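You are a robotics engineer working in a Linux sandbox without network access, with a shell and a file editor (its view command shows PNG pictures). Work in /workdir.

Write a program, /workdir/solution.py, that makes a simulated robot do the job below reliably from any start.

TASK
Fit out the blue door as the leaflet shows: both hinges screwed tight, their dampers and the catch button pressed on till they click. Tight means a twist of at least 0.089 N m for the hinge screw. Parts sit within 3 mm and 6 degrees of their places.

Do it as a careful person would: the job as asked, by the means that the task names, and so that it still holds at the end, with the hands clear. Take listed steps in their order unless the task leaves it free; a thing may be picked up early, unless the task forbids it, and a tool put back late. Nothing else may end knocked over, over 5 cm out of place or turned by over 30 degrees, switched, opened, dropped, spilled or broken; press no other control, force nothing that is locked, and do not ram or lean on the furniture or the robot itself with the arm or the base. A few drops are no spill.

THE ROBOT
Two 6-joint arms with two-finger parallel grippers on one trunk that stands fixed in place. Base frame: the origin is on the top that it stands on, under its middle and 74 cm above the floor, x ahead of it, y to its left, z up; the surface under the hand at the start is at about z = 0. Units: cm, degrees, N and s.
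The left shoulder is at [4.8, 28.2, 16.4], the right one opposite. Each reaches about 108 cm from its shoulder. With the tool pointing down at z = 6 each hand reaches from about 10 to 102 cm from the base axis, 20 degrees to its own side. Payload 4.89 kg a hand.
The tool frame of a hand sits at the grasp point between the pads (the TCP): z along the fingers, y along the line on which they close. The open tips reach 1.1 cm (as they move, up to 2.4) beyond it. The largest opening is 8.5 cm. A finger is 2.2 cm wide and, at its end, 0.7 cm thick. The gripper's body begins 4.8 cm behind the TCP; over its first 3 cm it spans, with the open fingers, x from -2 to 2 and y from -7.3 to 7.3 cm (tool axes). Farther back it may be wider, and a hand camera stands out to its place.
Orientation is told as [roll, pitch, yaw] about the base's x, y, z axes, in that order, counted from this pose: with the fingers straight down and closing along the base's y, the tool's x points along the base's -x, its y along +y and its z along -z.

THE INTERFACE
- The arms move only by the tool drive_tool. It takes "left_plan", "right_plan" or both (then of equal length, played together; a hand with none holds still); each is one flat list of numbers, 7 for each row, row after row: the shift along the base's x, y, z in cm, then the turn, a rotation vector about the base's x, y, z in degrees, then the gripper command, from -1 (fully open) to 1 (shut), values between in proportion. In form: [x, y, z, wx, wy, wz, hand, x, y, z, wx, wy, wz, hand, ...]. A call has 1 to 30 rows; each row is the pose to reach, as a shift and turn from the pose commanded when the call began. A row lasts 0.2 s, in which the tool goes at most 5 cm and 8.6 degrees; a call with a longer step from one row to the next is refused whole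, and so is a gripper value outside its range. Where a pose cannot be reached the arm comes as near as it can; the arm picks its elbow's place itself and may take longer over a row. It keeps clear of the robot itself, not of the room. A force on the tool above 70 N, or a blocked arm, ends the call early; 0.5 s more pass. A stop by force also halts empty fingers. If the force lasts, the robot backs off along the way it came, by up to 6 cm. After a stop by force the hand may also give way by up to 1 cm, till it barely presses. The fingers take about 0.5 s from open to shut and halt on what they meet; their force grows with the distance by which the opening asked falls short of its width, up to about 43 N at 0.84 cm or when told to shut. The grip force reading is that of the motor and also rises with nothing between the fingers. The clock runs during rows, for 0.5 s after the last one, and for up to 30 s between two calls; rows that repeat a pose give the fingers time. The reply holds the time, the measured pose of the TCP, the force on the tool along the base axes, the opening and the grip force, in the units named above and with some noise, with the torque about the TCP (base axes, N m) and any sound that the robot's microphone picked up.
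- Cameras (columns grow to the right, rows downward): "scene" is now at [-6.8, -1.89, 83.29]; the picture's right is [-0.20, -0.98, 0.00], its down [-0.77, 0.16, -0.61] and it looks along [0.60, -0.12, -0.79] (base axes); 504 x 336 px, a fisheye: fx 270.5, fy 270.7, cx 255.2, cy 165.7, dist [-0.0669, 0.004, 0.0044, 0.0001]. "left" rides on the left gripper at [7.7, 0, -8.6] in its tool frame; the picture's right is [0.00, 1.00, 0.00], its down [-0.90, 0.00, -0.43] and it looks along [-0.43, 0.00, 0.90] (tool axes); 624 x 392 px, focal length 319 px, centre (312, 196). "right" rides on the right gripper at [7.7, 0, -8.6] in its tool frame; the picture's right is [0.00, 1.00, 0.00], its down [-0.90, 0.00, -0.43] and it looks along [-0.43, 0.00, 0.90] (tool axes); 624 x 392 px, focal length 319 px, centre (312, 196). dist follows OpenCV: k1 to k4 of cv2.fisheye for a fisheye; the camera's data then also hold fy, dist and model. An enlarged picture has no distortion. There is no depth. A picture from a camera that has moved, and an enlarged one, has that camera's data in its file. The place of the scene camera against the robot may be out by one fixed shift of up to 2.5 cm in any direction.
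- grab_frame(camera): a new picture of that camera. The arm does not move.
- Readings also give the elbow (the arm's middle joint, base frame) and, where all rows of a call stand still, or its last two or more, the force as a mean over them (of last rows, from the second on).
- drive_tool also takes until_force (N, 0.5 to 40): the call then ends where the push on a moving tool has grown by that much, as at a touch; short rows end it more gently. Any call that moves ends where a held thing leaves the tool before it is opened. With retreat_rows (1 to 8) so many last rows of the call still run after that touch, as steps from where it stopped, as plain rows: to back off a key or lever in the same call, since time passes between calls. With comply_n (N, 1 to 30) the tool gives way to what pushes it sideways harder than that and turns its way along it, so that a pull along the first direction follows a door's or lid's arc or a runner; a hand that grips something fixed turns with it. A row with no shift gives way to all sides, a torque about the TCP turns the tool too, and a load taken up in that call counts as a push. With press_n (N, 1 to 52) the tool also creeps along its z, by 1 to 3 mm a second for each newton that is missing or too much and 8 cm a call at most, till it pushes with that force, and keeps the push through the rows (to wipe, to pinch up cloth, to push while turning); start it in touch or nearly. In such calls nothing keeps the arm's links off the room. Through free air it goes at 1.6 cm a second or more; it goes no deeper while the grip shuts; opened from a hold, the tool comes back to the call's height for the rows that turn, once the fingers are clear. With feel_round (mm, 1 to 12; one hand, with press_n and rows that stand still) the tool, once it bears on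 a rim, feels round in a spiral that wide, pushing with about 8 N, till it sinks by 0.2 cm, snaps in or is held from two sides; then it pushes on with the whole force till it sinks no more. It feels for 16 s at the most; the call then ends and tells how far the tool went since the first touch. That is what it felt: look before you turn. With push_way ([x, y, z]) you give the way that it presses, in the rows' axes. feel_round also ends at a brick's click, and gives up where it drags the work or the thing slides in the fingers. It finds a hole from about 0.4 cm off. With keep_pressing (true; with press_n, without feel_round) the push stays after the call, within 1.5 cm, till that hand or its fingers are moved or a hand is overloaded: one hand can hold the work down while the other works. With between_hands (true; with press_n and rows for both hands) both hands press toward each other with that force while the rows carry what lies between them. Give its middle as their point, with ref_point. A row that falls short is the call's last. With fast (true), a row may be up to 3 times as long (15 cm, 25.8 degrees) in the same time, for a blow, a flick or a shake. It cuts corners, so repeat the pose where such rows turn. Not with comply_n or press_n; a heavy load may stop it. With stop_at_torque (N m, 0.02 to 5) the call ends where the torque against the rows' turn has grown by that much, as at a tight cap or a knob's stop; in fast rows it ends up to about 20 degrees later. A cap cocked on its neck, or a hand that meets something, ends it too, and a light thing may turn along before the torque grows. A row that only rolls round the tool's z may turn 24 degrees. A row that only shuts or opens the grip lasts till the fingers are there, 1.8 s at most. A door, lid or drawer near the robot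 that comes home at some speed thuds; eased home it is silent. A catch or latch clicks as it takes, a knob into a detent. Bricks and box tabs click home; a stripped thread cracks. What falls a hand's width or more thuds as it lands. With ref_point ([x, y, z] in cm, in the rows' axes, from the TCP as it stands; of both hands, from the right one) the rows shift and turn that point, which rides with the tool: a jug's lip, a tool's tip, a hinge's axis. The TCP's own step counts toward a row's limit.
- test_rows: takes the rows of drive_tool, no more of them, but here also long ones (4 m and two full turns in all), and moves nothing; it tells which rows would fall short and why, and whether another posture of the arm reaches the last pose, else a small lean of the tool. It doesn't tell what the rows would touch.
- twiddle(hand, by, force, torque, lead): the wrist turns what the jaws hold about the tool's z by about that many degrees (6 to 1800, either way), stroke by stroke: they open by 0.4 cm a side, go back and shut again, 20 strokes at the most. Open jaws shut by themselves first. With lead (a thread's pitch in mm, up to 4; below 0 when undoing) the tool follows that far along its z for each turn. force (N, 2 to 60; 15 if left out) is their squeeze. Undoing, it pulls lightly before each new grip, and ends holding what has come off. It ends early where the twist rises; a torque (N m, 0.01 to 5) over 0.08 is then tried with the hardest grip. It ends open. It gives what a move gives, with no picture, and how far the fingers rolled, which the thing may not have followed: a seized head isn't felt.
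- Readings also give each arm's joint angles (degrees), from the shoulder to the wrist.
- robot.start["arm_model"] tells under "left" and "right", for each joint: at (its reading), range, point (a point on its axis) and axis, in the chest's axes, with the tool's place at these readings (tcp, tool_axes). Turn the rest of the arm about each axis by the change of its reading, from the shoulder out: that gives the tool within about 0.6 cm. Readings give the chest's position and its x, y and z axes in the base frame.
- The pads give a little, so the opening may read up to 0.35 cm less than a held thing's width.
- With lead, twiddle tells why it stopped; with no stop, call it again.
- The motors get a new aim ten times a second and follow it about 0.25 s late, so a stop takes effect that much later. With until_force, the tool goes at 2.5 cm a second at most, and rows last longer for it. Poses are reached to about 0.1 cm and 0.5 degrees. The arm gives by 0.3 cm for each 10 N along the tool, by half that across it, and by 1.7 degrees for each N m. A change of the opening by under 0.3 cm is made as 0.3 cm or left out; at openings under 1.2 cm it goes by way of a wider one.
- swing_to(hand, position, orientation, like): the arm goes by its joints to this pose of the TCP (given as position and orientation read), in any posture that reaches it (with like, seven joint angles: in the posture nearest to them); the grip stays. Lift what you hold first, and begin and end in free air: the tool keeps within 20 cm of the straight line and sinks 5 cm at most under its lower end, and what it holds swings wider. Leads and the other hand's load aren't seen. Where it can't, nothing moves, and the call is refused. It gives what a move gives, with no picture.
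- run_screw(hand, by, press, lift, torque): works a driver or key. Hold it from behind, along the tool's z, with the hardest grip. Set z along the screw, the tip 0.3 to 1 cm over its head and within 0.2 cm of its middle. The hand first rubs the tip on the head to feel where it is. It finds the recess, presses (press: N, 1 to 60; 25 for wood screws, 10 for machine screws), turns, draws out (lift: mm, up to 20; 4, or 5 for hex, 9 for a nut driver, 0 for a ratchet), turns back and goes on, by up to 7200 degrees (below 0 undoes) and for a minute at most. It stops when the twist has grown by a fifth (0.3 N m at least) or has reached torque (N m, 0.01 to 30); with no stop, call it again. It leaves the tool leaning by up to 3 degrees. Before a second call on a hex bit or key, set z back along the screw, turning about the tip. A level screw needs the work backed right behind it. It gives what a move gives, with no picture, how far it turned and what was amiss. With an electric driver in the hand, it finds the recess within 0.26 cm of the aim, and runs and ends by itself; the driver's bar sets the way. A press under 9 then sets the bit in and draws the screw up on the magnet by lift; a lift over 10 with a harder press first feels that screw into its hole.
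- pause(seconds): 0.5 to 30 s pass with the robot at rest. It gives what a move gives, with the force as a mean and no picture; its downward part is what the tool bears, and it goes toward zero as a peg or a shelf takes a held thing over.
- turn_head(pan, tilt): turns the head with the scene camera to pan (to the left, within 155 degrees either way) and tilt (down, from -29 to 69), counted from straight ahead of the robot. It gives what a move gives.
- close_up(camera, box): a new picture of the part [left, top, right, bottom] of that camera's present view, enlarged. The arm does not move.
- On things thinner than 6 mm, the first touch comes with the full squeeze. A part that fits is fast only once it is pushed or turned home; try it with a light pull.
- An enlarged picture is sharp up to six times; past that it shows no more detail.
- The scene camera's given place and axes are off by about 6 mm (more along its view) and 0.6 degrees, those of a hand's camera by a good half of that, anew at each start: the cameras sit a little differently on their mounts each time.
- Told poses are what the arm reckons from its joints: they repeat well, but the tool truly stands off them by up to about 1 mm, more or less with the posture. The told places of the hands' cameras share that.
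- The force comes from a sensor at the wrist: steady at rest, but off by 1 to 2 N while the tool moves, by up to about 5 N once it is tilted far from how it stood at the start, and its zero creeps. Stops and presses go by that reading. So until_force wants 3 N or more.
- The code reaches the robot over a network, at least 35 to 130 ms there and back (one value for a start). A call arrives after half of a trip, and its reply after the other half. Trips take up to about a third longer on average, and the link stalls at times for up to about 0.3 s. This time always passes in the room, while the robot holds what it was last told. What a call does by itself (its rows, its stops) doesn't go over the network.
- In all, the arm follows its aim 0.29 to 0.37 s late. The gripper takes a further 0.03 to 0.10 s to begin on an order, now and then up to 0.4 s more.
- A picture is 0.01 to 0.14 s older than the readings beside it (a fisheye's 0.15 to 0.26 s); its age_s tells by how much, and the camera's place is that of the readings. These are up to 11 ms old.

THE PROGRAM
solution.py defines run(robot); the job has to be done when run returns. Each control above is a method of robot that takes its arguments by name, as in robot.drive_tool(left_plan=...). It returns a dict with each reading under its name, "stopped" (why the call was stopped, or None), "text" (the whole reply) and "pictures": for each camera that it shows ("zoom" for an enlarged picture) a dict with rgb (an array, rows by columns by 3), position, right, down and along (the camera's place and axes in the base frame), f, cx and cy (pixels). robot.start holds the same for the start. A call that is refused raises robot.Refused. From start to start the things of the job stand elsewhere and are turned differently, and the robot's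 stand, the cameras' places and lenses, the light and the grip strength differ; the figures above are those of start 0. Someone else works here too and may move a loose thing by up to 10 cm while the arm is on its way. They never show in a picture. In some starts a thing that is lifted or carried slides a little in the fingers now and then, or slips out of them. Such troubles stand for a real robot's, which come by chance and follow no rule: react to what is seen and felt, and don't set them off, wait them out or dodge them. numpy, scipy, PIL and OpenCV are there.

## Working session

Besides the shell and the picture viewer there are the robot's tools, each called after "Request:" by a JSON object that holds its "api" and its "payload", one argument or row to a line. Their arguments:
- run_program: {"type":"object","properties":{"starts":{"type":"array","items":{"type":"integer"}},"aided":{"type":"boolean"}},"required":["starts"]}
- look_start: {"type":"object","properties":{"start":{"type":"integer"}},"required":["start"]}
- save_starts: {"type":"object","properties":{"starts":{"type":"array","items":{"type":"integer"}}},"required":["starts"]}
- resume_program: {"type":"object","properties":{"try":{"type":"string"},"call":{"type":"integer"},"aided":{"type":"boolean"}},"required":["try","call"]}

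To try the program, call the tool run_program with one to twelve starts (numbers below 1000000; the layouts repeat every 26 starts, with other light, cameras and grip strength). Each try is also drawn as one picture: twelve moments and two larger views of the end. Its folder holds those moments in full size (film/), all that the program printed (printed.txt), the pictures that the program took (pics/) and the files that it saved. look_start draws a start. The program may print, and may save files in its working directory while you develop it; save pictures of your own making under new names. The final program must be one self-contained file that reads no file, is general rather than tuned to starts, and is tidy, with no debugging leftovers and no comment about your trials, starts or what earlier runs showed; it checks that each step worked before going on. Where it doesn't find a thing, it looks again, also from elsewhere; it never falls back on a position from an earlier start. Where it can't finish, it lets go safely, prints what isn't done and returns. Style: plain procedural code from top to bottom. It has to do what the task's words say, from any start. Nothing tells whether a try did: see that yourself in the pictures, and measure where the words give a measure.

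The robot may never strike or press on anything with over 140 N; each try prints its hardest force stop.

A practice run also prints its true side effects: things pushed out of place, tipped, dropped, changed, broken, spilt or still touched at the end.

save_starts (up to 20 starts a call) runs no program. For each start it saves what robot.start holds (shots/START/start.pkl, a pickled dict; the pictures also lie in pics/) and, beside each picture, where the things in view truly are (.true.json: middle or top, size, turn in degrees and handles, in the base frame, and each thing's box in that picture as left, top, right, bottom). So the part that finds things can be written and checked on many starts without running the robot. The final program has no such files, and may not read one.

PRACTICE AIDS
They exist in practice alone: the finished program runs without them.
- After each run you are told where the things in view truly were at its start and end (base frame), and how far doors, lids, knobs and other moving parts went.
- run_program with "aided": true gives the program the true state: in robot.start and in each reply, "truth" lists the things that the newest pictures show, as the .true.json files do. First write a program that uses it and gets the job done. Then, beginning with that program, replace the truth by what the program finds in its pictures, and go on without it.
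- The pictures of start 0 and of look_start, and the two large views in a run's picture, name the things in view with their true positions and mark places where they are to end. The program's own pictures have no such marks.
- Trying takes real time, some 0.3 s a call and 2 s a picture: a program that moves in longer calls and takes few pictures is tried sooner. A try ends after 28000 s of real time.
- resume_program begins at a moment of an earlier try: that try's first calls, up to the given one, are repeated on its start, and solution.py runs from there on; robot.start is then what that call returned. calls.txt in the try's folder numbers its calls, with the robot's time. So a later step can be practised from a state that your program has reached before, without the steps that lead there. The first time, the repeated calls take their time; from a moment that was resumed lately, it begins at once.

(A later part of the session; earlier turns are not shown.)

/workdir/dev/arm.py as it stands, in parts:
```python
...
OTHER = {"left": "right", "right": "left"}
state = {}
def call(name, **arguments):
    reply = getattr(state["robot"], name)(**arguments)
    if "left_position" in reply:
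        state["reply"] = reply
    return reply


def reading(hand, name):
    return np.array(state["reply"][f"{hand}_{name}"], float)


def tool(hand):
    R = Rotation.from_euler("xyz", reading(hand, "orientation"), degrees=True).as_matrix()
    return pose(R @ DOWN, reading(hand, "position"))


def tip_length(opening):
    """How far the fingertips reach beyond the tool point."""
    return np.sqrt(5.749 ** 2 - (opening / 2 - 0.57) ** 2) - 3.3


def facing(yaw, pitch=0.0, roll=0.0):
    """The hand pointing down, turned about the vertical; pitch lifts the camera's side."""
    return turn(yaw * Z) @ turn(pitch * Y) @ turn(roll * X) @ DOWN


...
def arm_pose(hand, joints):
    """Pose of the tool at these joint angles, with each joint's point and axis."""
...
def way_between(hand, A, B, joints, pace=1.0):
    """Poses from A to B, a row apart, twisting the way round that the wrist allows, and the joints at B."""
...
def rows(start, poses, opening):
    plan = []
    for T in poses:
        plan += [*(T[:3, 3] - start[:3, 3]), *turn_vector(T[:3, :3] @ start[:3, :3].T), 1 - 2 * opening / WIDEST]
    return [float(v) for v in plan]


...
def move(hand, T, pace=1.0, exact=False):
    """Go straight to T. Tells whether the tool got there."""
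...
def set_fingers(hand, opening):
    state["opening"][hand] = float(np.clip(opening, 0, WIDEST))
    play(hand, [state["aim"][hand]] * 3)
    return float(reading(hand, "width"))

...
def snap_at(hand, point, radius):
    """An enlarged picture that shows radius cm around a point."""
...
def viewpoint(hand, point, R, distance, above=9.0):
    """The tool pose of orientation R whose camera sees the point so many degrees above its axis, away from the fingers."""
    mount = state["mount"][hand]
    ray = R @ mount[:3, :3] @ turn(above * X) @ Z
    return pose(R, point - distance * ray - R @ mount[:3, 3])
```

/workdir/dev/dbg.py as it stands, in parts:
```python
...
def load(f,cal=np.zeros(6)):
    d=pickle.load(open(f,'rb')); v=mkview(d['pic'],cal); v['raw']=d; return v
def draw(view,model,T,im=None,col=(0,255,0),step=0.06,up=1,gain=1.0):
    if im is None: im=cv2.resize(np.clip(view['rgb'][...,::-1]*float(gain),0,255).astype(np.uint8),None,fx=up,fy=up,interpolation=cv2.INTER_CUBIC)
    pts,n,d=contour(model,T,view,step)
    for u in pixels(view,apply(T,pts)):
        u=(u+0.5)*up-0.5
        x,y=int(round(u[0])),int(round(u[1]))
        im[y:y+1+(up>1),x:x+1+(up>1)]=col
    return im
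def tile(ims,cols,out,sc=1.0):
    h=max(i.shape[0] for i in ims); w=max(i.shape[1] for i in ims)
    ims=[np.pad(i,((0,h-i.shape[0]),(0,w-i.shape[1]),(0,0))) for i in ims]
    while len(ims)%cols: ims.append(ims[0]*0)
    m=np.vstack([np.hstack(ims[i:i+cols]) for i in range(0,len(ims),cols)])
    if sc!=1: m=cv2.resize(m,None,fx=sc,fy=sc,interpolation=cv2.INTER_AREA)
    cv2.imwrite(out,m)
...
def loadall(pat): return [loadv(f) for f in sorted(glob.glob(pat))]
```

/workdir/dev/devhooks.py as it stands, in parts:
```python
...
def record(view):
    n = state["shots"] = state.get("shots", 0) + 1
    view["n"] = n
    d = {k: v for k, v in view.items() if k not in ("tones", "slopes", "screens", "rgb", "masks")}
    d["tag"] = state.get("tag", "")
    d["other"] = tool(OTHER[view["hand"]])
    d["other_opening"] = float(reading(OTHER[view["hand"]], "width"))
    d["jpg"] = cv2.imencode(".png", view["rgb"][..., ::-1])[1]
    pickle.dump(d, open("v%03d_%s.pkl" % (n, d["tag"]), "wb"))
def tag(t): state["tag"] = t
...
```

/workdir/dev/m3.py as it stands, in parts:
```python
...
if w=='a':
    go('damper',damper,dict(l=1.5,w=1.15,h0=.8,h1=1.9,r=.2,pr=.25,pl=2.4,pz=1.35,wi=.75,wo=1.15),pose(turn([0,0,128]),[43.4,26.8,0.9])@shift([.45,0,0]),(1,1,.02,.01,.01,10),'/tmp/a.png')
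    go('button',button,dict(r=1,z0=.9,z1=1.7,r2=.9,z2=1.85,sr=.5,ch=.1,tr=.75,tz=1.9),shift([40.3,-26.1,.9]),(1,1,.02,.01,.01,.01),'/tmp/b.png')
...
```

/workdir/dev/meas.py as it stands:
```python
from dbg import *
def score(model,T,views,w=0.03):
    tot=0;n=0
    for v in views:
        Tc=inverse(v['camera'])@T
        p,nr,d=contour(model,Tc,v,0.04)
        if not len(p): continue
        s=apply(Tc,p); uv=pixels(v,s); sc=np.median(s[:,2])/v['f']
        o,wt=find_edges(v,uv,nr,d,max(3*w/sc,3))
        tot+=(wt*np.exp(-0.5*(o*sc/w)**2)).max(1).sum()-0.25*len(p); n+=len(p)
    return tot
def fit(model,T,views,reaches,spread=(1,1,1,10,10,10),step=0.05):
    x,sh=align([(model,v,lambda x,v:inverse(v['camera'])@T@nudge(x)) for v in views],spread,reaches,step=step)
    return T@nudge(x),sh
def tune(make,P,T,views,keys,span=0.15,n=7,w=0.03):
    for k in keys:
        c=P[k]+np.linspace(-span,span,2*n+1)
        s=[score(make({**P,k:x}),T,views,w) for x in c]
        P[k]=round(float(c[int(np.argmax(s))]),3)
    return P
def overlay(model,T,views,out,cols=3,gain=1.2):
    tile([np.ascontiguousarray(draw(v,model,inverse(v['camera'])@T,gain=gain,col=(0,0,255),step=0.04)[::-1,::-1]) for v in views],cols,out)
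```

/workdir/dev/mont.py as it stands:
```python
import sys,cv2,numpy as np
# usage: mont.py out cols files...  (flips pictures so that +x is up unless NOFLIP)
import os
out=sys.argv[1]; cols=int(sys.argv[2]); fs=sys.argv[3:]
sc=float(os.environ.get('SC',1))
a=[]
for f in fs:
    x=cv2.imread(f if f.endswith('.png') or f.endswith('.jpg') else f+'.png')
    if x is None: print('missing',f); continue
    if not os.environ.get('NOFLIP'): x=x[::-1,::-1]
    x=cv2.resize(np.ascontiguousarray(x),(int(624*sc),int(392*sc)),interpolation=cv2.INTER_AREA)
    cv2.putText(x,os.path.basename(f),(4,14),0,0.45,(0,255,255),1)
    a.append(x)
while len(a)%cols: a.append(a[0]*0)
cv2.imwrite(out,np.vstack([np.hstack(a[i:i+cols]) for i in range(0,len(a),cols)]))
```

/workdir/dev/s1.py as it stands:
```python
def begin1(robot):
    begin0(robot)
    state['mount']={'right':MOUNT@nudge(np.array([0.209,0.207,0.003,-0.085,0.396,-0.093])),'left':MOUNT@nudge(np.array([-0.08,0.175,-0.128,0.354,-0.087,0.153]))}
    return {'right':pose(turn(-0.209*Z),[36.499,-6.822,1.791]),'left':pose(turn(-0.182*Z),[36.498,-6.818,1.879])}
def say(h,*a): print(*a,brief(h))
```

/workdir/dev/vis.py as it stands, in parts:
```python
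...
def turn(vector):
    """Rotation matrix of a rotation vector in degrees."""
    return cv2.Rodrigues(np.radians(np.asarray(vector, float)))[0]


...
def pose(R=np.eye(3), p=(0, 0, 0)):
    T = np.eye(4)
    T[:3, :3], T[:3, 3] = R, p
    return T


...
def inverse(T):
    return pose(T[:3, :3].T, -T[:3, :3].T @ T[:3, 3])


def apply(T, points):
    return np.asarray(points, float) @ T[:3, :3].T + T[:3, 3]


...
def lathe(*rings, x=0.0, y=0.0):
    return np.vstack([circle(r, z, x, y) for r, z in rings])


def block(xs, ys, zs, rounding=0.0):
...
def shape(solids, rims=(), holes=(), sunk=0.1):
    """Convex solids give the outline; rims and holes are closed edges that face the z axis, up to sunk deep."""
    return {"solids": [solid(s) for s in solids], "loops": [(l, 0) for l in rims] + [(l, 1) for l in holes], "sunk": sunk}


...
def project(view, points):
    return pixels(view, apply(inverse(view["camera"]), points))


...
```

```bash
cd /workdir/dev
cat > e17.py <<'EOF'
def run(robot):
    Ds=begin1(robot); tag('grip')
    for h in OTHER:
        T=tool(h); T[2,3]=37; move(h,T)
    move('left',pose(facing(0),[36,32,37]))
    P=np.array([45,0,16.])
    for w in (1.4,4.0):
        for yaw in (90,0):
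            move('left',pose(facing(yaw),P+[0,6,0])); set_fingers('left',w)
            T=viewpoint('right',P+[0,6,1],facing(90,-38),32,22)
            print(move('right',T),T[:3,3])
            snap_at('right',P+[0,6,1],4.5); 
            if w<2: snap_at('right',P+[0,6,8],14)
    move('right',pose(facing(0),[38,-45,30])); move('left',pose(facing(0),[42,25,15]))
    rng=np.random.default_rng(0); data=[]
    for h,s in (('left',1),('right',-1)):
      move(h,pose(facing(0),[42,25*s,15])); set_fingers(h,3.0)
      n=0
      while n<250:
        p=np.array([rng.uniform(15,32),s*rng.uniform(18,55),rng.uniform(3,14)]); a=rng.uniform(-np.pi,np.pi)*rng.choice([1,.4])
        lean=rng.uniform(0,45)*np.array([-np.sin(a),np.cos(a),0]); T=pose(turn(lean)@facing(rng.uniform(-180,180)),p)
        mid=pose(T[:3,:3],[44,25*s,15])
        w1,q=way_between(h,tool(h),mid,reading(h,'joint angles'))
        if w1 is None: continue
        w2,q=way_between(h,mid,T,q)
        if w2 is None: continue
        poses=w1[::-1][::4][::-1]+[T]
        r=call('test_rows',**{h+'_plan':rows(state['aim'][h],poses,3.0)}); n+=1
        data.append((h,T,q,r['text']))
      move(h,pose(facing(0),[38,45*s,36]))
    pickle.dump(data,open('reach.pkl','wb'))
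EOF
cat vis.py models.py arm.py devhooks.py work0.py s1.py e17.py > ../solution.py
```

```text
(no output)
```

Request:
{"api": "run_program", "payload": {
  "starts": [1],
  "aided": true
}}

```text
start 1: the program ran to its end; ended at 86 s after 529 calls; force stops 0; side effects: none; picture: runs/034_start1/film.png
truly, at the start (base frame, cm): top-box door middle [36.5, -6.8, 0.9], turned -90.0 degrees; concealed hinge middle [21.4, 30.2, 1.7], turned 41.0 degrees; concealed hinge middle [28.0, 17.0, 1.9], turned 78.0 degrees; hinge screw middle [43.7, -24.2, 1.2], turned 156.0 degrees; hinge screw middle [45.0, -32.8, 1.8], turned -90.0 degrees; hinge screw middle [52.8, -19.7, 0.3], turned -6.0 degrees; hinge screw middle [42.7, -40.3, 1.2], turned -105.0 degrees; soft-close damper middle [40.8, 24.3, 1.9], turned -73.0 degrees; soft-close damper middle [39.5, 16.9, 1.9], turned 111.0 degrees; catch button middle [42.2, -30.4, 1.9], turned -177.0 degrees; screw parts board middle [36.0, -34.5, 1.0], turned -90.0 degrees; stubby screwdriver middle [30.0, -36.0, 2.6], turned -90.0 degrees; hinge leaflet middle [62.7, 30.4, 13.3], turned -89.0 degrees; hinge parts board middle [33.9, 25.4, 1.1], turned -93.0 degrees
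truly, at the end (base frame, cm): top-box door middle [36.5, -6.8, 0.9], turned -90.0 degrees; concealed hinge middle [21.4, 30.2, 1.7], turned 41.0 degrees; concealed hinge middle [28.0, 17.0, 1.9], turned 78.0 degrees; hinge screw middle [43.7, -24.2, 1.2], turned 156.0 degrees; hinge screw middle [45.0, -32.8, 1.8], turned -90.0 degrees; hinge screw middle [52.8, -19.7, 0.3], turned -6.0 degrees; hinge screw middle [42.7, -40.3, 1.2], turned -105.0 degrees; soft-close damper middle [40.8, 24.3, 1.9], turned -73.0 degrees; soft-close damper middle [39.5, 16.9, 1.9], turned 111.0 degrees; catch button middle [42.2, -30.4, 1.9], turned -177.0 degrees; stubby screwdriver middle [30.0, -36.0, 2.6], turned -90.0 degrees; screw parts board middle [36.0, -34.5, 1.0], turned -90.0 degrees; hinge leaflet middle [62.7, 30.4, 13.3], turned -89.0 degrees; hinge parts board middle [33.9, 25.4, 1.1], turned -93.0 degrees
True [45.395 -3.977 38.686]
True [45.395 -3.977 38.686]
True [45.395 -3.977 38.686]
True [45.395 -3.977 38.686]
```

```bash
cd /workdir/dev; cat > t.py <<'EOF'
from meas import *
exec(open('models.py').read()); exec(open('arm.py').read())
def gripper(w):
    h,t=w/2,tip_length(w)
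    out=[]
    for s in (1,-1):
        m=np.array([1,s,1])
        out.append(block((-1.1,1.1),(h,h+.75),(t-3.75,t))*m)
        out.append(np.vstack([block((-.75,.75),(h+.7,h+1.4),(t-3.5,t-.6)),block((-1.4,1.4),(h+.3,h+3.2),(t-5.8,t-4.4))])*m)
    out.append(block((-2,2),(-6.3-h/4,6.3+h/4),(-9.5,t-5.8)))
    out.append(lathe((4.3,-6.3),(4.3,-18)))
    out.append(block((4,10),(-2.2,2.2),(-12,-7)))
    return shape(out)
vs=loadall('../runs/034_start1/v*.pkl')
tile([np.ascontiguousarray(draw(v,gripper(v['other_opening']),inverse(v['camera'])@v['other'],gain=1.8,col=(0,0,255),step=0.06)[::-1,::-1]) for v in vs],2,'/tmp/a.png')
print([v['camera'][:3,3] for v in vs][:1])
d=pickle.load(open('../runs/034_start1/reach.pkl','rb'))
import collections,re
print(collections.Counter(re.sub(r'[-\d.]+','#',t)[:400].replace('#, ','') for _,_,_,t in d).most_common(12))
EOF
OMP_NUM_THREADS=1 python t.py
```

```text
[array([ 45.196, -15.263,  40.984])]
[('every row is in reach', 375), ("right hand would fall short: row # (row #: the arm would meet the robot's body; short by # cm and # degrees; no clear posture reaches the last pose from here; it does with the tool turned by [#] degrees about the base axes)", 54), ("left hand would fall short: row # (row #: the arm would meet the robot's body; short by # cm and # degrees; no clear posture reaches the last pose from here; it does with the tool turned by [#] degrees about the base axes)", 47), ("left hand would fall short: row # (row #: the arm would meet the robot's body; short by # cm and # degrees; no clear posture reaches the last pose from here)", 11), ("right hand would fall short: row # (row #: the arm would meet the robot's body; short by # cm and # degrees; no clear posture reaches the last pose from here)", 8), ('left hand would fall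 short: row # (row #: joint # at its end (# is at the shoulder); short by # cm and # degrees; another posture of the arm reaches the last pose)', 2), ('right hand would fall short: row # (row #: joint # at its end (# is at the shoulder); short by # cm and # degrees; no clear posture reaches the last pose from here)', 1), ('right hand would fall short: row # (row #: joint # at its end (# is at the shoulder); short by # cm and # degrees; no clear posture reaches the last pose from here; it does with the tool turned by [#] degrees about the base axes)', 1), ('right hand would fall short: row # (row #: joint # at its end (# is at the shoulder); short by # cm and # degrees; another posture of the arm reaches the last pose)', 1)]
```

View /tmp/a.png

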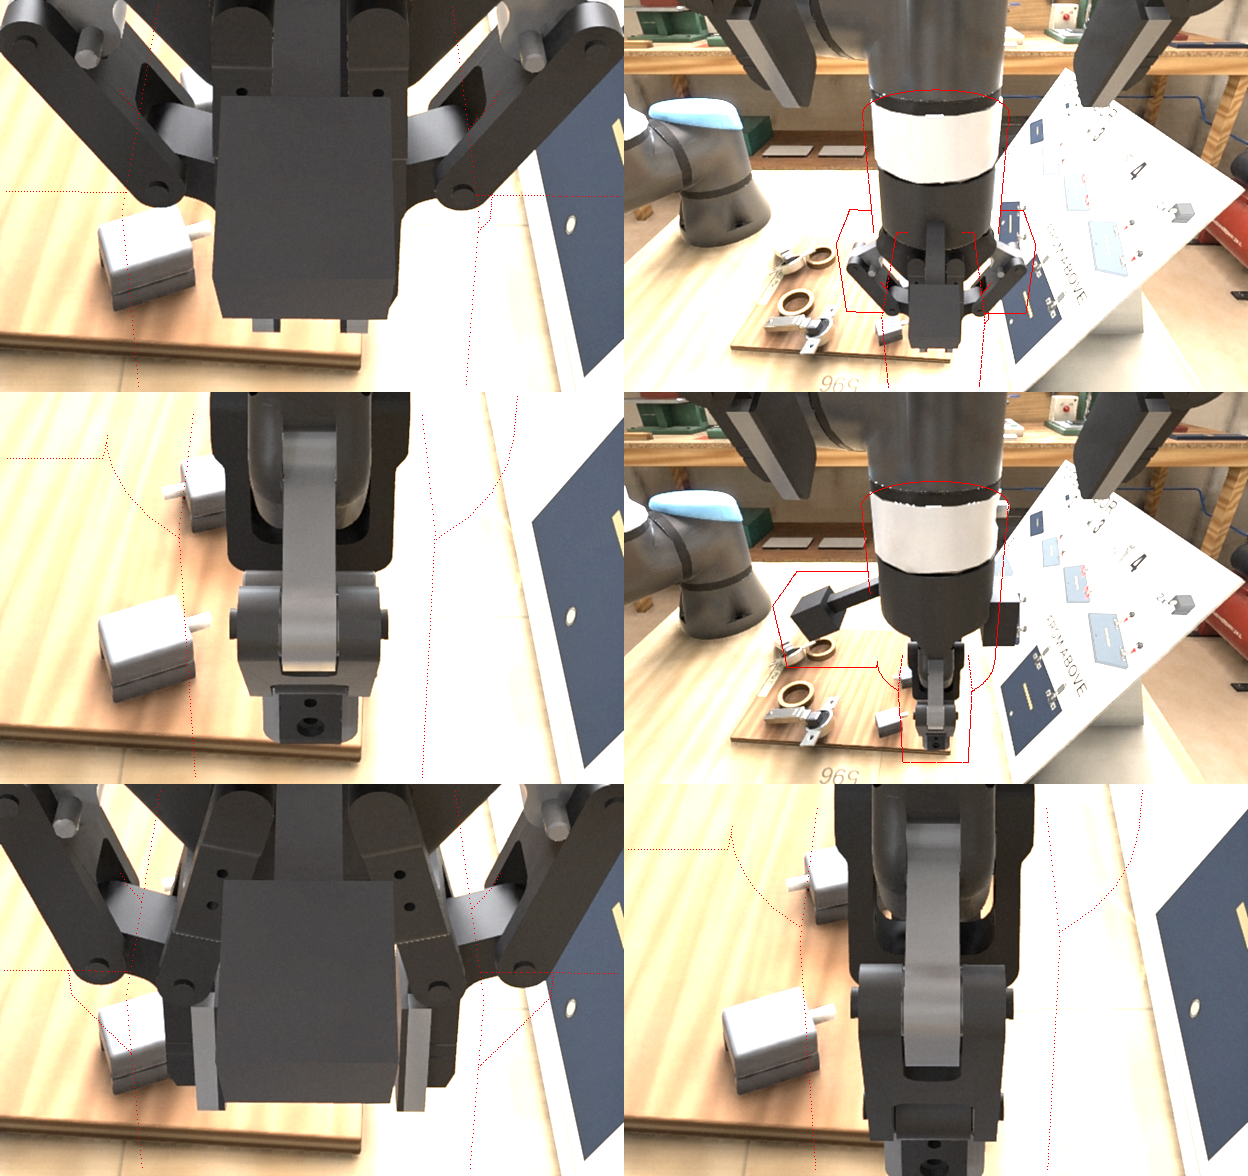

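```bash
cd /workdir/dev; cat > e17.py <<'EOF'
def run(robot):
    Ds=begin1(robot); tag('grip')
    for h in OTHER:
        T=tool(h); T[2,3]=37; move(h,T)
    move('left',pose(facing(0),[36,32,37]))
    P=np.array([40,14,24.])
    for w in (1.4,4.0):
        for yaw in (-90,0):
            move('left',pose(facing(yaw),P)); set_fingers('left',w)
            T=viewpoint('right',P+[0,0,1],facing(90,-60),34,0)
            print(move('right',T),T[:3,3])
            snap_at('right',P+[0,0,1],4.5); 
            if w<2: snap_at('right',P+[0,0,8],13)
EOF
cat vis.py models.py arm.py devhooks.py work0.py s1.py e17.py > ../solution.py
```

```text
(no output)
```

Request:
{"api": "run_program", "payload": {
  "starts": [1],
  "aided": true
}}

```text
start 1: the program ran to its end; ended at 35 s after 22 calls; force stops 0; side effects: none; picture: runs/035_start1/film.png
truly, at the start (base frame, cm): top-box door middle [36.5, -6.8, 0.9], turned -90.0 degrees; concealed hinge middle [21.4, 30.2, 1.7], turned 41.0 degrees; concealed hinge middle [28.0, 17.0, 1.9], turned 78.0 degrees; hinge screw middle [43.7, -24.2, 1.2], turned 156.0 degrees; hinge screw middle [45.0, -32.8, 1.8], turned -90.0 degrees; hinge screw middle [52.8, -19.7, 0.3], turned -6.0 degrees; hinge screw middle [42.7, -40.3, 1.2], turned -105.0 degrees; soft-close damper middle [40.8, 24.3, 1.9], turned -73.0 degrees; soft-close damper middle [39.5, 16.9, 1.9], turned 111.0 degrees; catch button middle [42.2, -30.4, 1.9], turned -177.0 degrees; screw parts board middle [36.0, -34.5, 1.0], turned -90.0 degrees; stubby screwdriver middle [30.0, -36.0, 2.6], turned -90.0 degrees; hinge leaflet middle [62.7, 30.4, 13.3], turned -89.0 degrees; hinge parts board middle [33.9, 25.4, 1.1], turned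 -93.0 degrees
truly, at the end (base frame, cm): top-box door middle [36.5, -6.8, 0.9], turned -90.0 degrees; concealed hinge middle [21.4, 30.2, 1.7], turned 41.0 degrees; concealed hinge middle [28.0, 17.0, 1.9], turned 78.0 degrees; hinge screw middle [43.7, -24.2, 1.2], turned 156.0 degrees; hinge screw middle [52.8, -19.7, 0.3], turned -6.0 degrees; soft-close damper middle [40.8, 24.3, 1.9], turned -73.0 degrees; soft-close damper middle [39.5, 16.9, 1.9], turned 111.0 degrees; hinge parts board middle [33.9, 25.4, 1.1], turned -93.0 degrees; hinge leaflet middle [62.7, 30.4, 13.3], turned -89.0 degrees; screw parts board middle [36.0, -34.5, 1.0], turned -90.0 degrees; stubby screwdriver middle [30.0, -36.0, 2.6], turned -90.0 degrees
True [40.444 -8.617 29.752]
True [40.444 -8.617 29.752]
True [40.444 -8.617 29.752]
True [40.444 -8.617 29.752]
```

```bash
cd /workdir/dev; cat > t.py <<'EOF'
from meas import *
exec(open('models.py').read()); exec(open('arm.py').read())
def gripper(w):
    h,t=w/2,tip_length(w)
    out=[]
    for s in (1,-1):
        m=np.array([1,s,1])
        out.append(block((-1.1,1.1),(h,h+.75),(t-3.75,t))*m)
        out.append(block((-1.1,1.1),(h+.7,h+1.4),(t-3.75,t-.6))*m)
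        out.append(block((-1.4,1.4),(h+.3,h+3.2),(t-5.8,t-4.0))*m)
    out.append(block((-2,2),(-6.3-h/4,6.3+h/4),(-9.5,t-5.8)))
    out.append(lathe((4.3,-6.3),(4.3,-18)))
    out.append(block((4,10),(-2.2,2.2),(-12,-7)))
    return out
vs=loadall('../runs/035_start1/v*.pkl'); ims=[]
for v in vs:
    im=np.clip(v['rgb'][...,::-1]*1.8,0,255).astype(np.uint8)
    for s in gripper(v['other_opening']):
        cv2.polylines(im,[cv2.convexHull(project(v,apply(v['other'],s)).astype(np.float32)).round().astype(np.int32)],True,(0,0,255))
    ims.append(np.ascontiguousarray(im[::-1,::-1]))
tile(ims,2,'/tmp/a.png')
EOF
OMP_NUM_THREADS=1 python t.py
```

```text
(no output)
```

View /tmp/a.png

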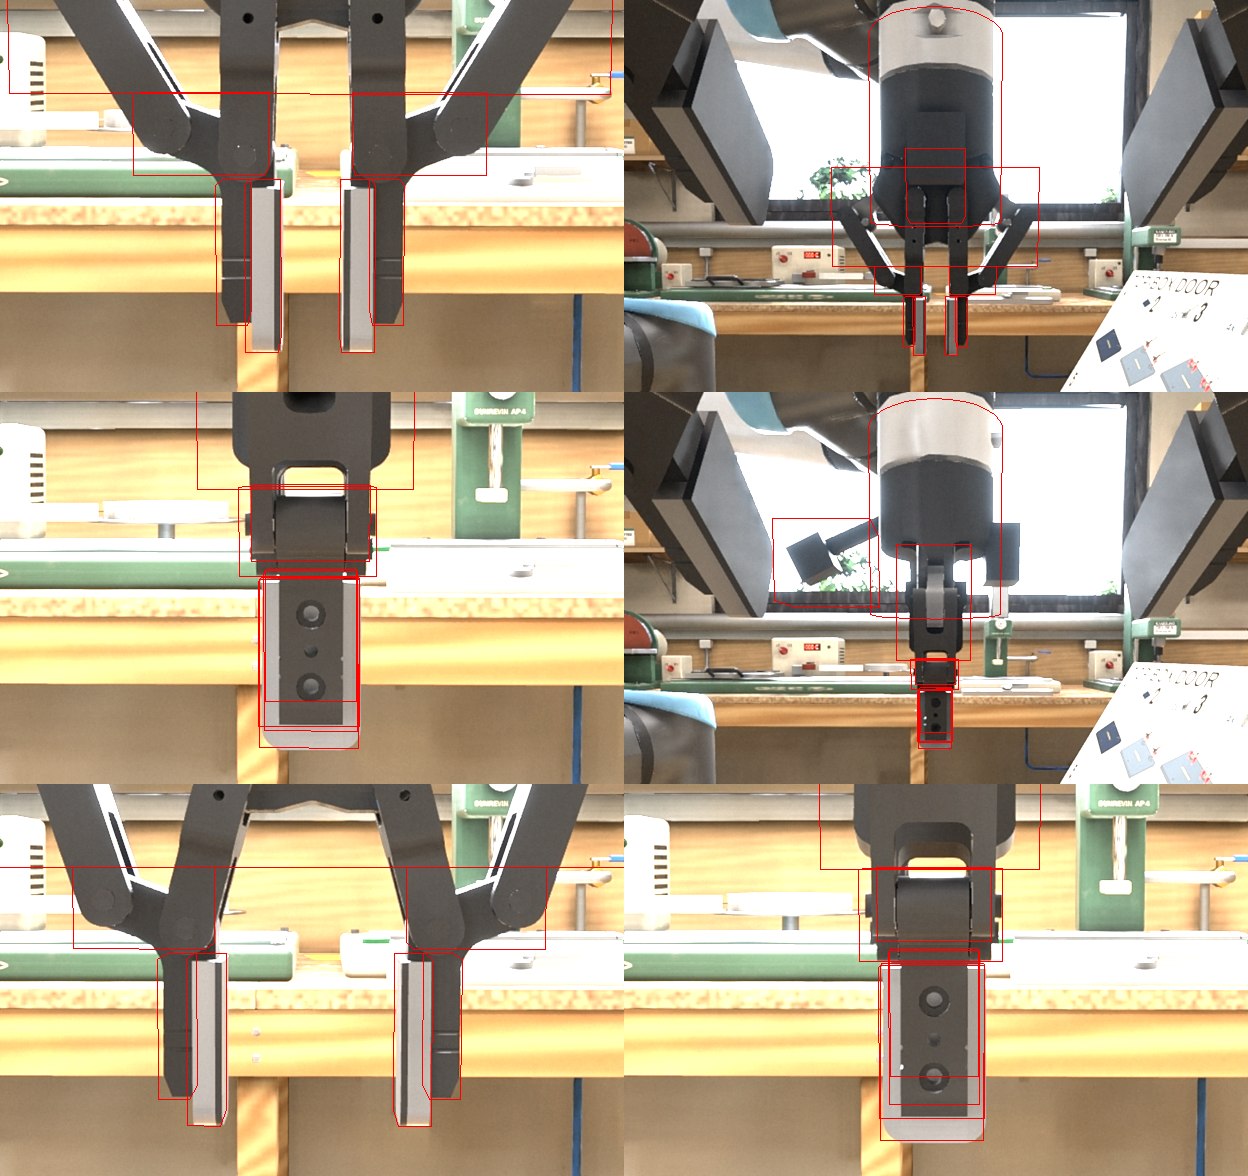

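```bash
cd /workdir/dev; cat > t.py <<'EOF'
from meas import *
exec(open('models.py').read()); exec(open('arm.py').read())
class Rb: pass
state['robot']=Rb(); state['robot'].start=pickle.load(open('../shots/1/start.pkl','rb'))
m=state['robot'].start['arm_model']['left']; print({k:m[k] for k in m if k not in('at','range','point','axis')})
d=pickle.load(open('../runs/034_start1/reach.pkl','rb'))
F=[];y=[]
def seg(a,b,n=8): return a+np.linspace(0,1,n)[:,None]*(b-a)
for h,T,q,t in d:
    if 'at its end' in t: print(q,t[:90]); continue
    _,P,A=arm_pose(h,q)
    base=seg(P[0]*[1,1,0],P[0]); sh=seg(P[0],P[1]); up=seg(P[1],P[2]+(P[1]-P[0])*.95)
    parts={'tcp':seg(apply(T,[0,0,2]),apply(T,[0,0,-6])),'body':seg(apply(T,[0,0,-6]),apply(T,[0,0,-16])),'cam':apply(T,[[7.7,0,-9.5]]),'w3':seg(apply(T,[0,0,-16]),P[5]),'w2':seg(P[4],P[5]),'w1':seg(P[3],P[4])}
    f={}
    for a,pa in parts.items():
        for b,pb in (('base',base),('sh',sh),('up',up)):
            f[a+'-'+b]=np.linalg.norm(pa[:,None]-pb[None],axis=2).min()
    F.append(f); y.append('every' in t)
y=np.array(y); K=list(F[0]); M=np.array([[f[k] for k in K] for f in F])
lo=M[y].min(0); print(dict(zip(K,lo.round(1))))
bad=M[~y]; ex=(bad<lo).any(1); print('bad explained',ex.sum(),len(bad),dict(zip(K,(bad<lo).sum(0))))
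print(np.sort((bad-lo).min(1))[-25:])
print(P,np.linalg.norm(P[5]-T[:3,3]))
EOF
OMP_NUM_THREADS=1 python t.py
```

```text
{'slides': [False, False, False, False, False, False, False], 'tcp': [55.57, 7.41, 16.82], 'tool_axes': [[-1.0, -0.0011, -0.001], [-0.0011, 1.0, -0.0011], [0.001, -0.0011, -1.0]]}
[  37.322   -6.101    0.     130.56    96.296   99.29  -151.744] left hand would fall short: row 7, 8 (row 7: joint 6 at its end (1 is at the shoulder); sh
[  30.593   -7.613    0.     152.738  139.015  120.429 -151.462] left hand would fall short: row 7, 8 (row 7: joint 6 at its end (1 is at the shoulder); sh
[-87.269 -57.145   0.    158.516  67.238  96.12   97.671] right hand would fall short: row 7, 8 (row 7: joint 6 at its end (1 is at the shoulder); s
[-97.49  -26.835   0.    144.66   73.849  82.445  82.74 ] right hand would fall short: row 8, 9 (row 8: joint 6 at its end (1 is at the shoulder); s
[-70.626 -23.679   0.    145.857 102.489  76.636 107.367] right hand would fall short: row 7, 8 (row 7: joint 6 at its end (1 is at the shoulder); s
{'tcp-base': np.float64(10.7), 'tcp-sh': np.float64(11.7), 'tcp-up': np.float64(11.7), 'body-base': np.float64(14.2), 'body-sh': np.float64(13.7), 'body-up': np.float64(13.7), 'cam-base': np.float64(11.8), 'cam-sh': np.float64(8.7), 'cam-up': np.float64(10.3), 'w3-base': np.float64(19.1), 'w3-sh': np.float64(14.7), 'w3-up': np.float64(14.7), 'w2-base': np.float64(18.7), 'w2-sh': np.float64(13.6), 'w2-up': np.float64(13.6), 'w1-base': np.float64(15.4), 'w1-sh': np.float64(15.4), 'w1-up': np.float64(14.2)}
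bad explained 115 120 {'tcp-base': np.int64(7), 'tcp-sh': np.int64(70), 'tcp-up': np.int64(68), 'body-base': np.int64(22), 'body-sh': np.int64(89), 'body-up': np.int64(87), 'cam-base': np.int64(22), 'cam-sh': np.int64(48), 'cam-up': np.int64(51), 'w3-base': np.int64(50), 'w3-sh': np.int64(62), 'w3-up': np.int64(60), 'w2-base': np.int64(61), 'w2-sh': np.int64(66), 'w2-up': np.int64(67), 'w1-base': np.int64(36), 'w1-sh': np.int64(36), 'w1-up': np.int64(36)}
[-1.337 -1.336 -1.288 -1.286 -1.259 -1.235 -1.148 -1.126 -0.923 -0.878 -0.844 -0.611 -0.606 -0.582 -0.46  -0.449 -0.237 -0.187 -0.131 -0.121  0.001  0.026  0.282  0.803  0.943]
[[  6.    -41.98   16.4  ]
 [ -1.565 -30.441  16.4  ]
 [-23.777 -60.657  40.303]
 [  7.898 -39.898  30.183]
 [  0.938 -29.281  30.182]
 [ 11.774 -23.021  23.595]] 14.199835607656327
```

```bash
cd /workdir; ls pics | head -30; ls runs/003_start0 runs/004_start0 | head -60
```

```text
runs/003_start0:
calls.txt
door.png
film
film.png
lboard.png
leaf1.png
leaf1a.png
leaf1b.png
leaf_scene.png
pics
printed.txt
rboard.png
solution.py

runs/004_start0:
bhole0.pkl
bhole0.png
bhole1.pkl
bhole1.png
bhole2.pkl
bhole2.png
button0.pkl
button0.png
button1.pkl
button1.png
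button2.pkl
button2.png
calls.txt
cup0.pkl
cup0.png
cup1.pkl
cup1.png
cup2.pkl
cup2.png
damper0.pkl
damper0.png
damper1.pkl
damper1.png
damper2.pkl
damper2.png
damper3.pkl
damper3.png
driver0.pkl
driver0.png
driver1.pkl
driver1.png
driver2.pkl
driver2.png
film
film.png
hinge0.pkl
hinge0.png
hinge1.pkl
hinge1.png
hinge2.pkl
hinge2.png
hinge3.pkl
hinge3.png
hinge4.pkl
```

```bash
cd /workdir; NOFLIP=1 python dev/mont.py /tmp/a.png 2 runs/003_start0/leaf1a.png runs/003_start0/leaf1b.png runs/003_start0/leaf_scene.png runs/003_start0/leaf1.png
```

```text
(no output)
```

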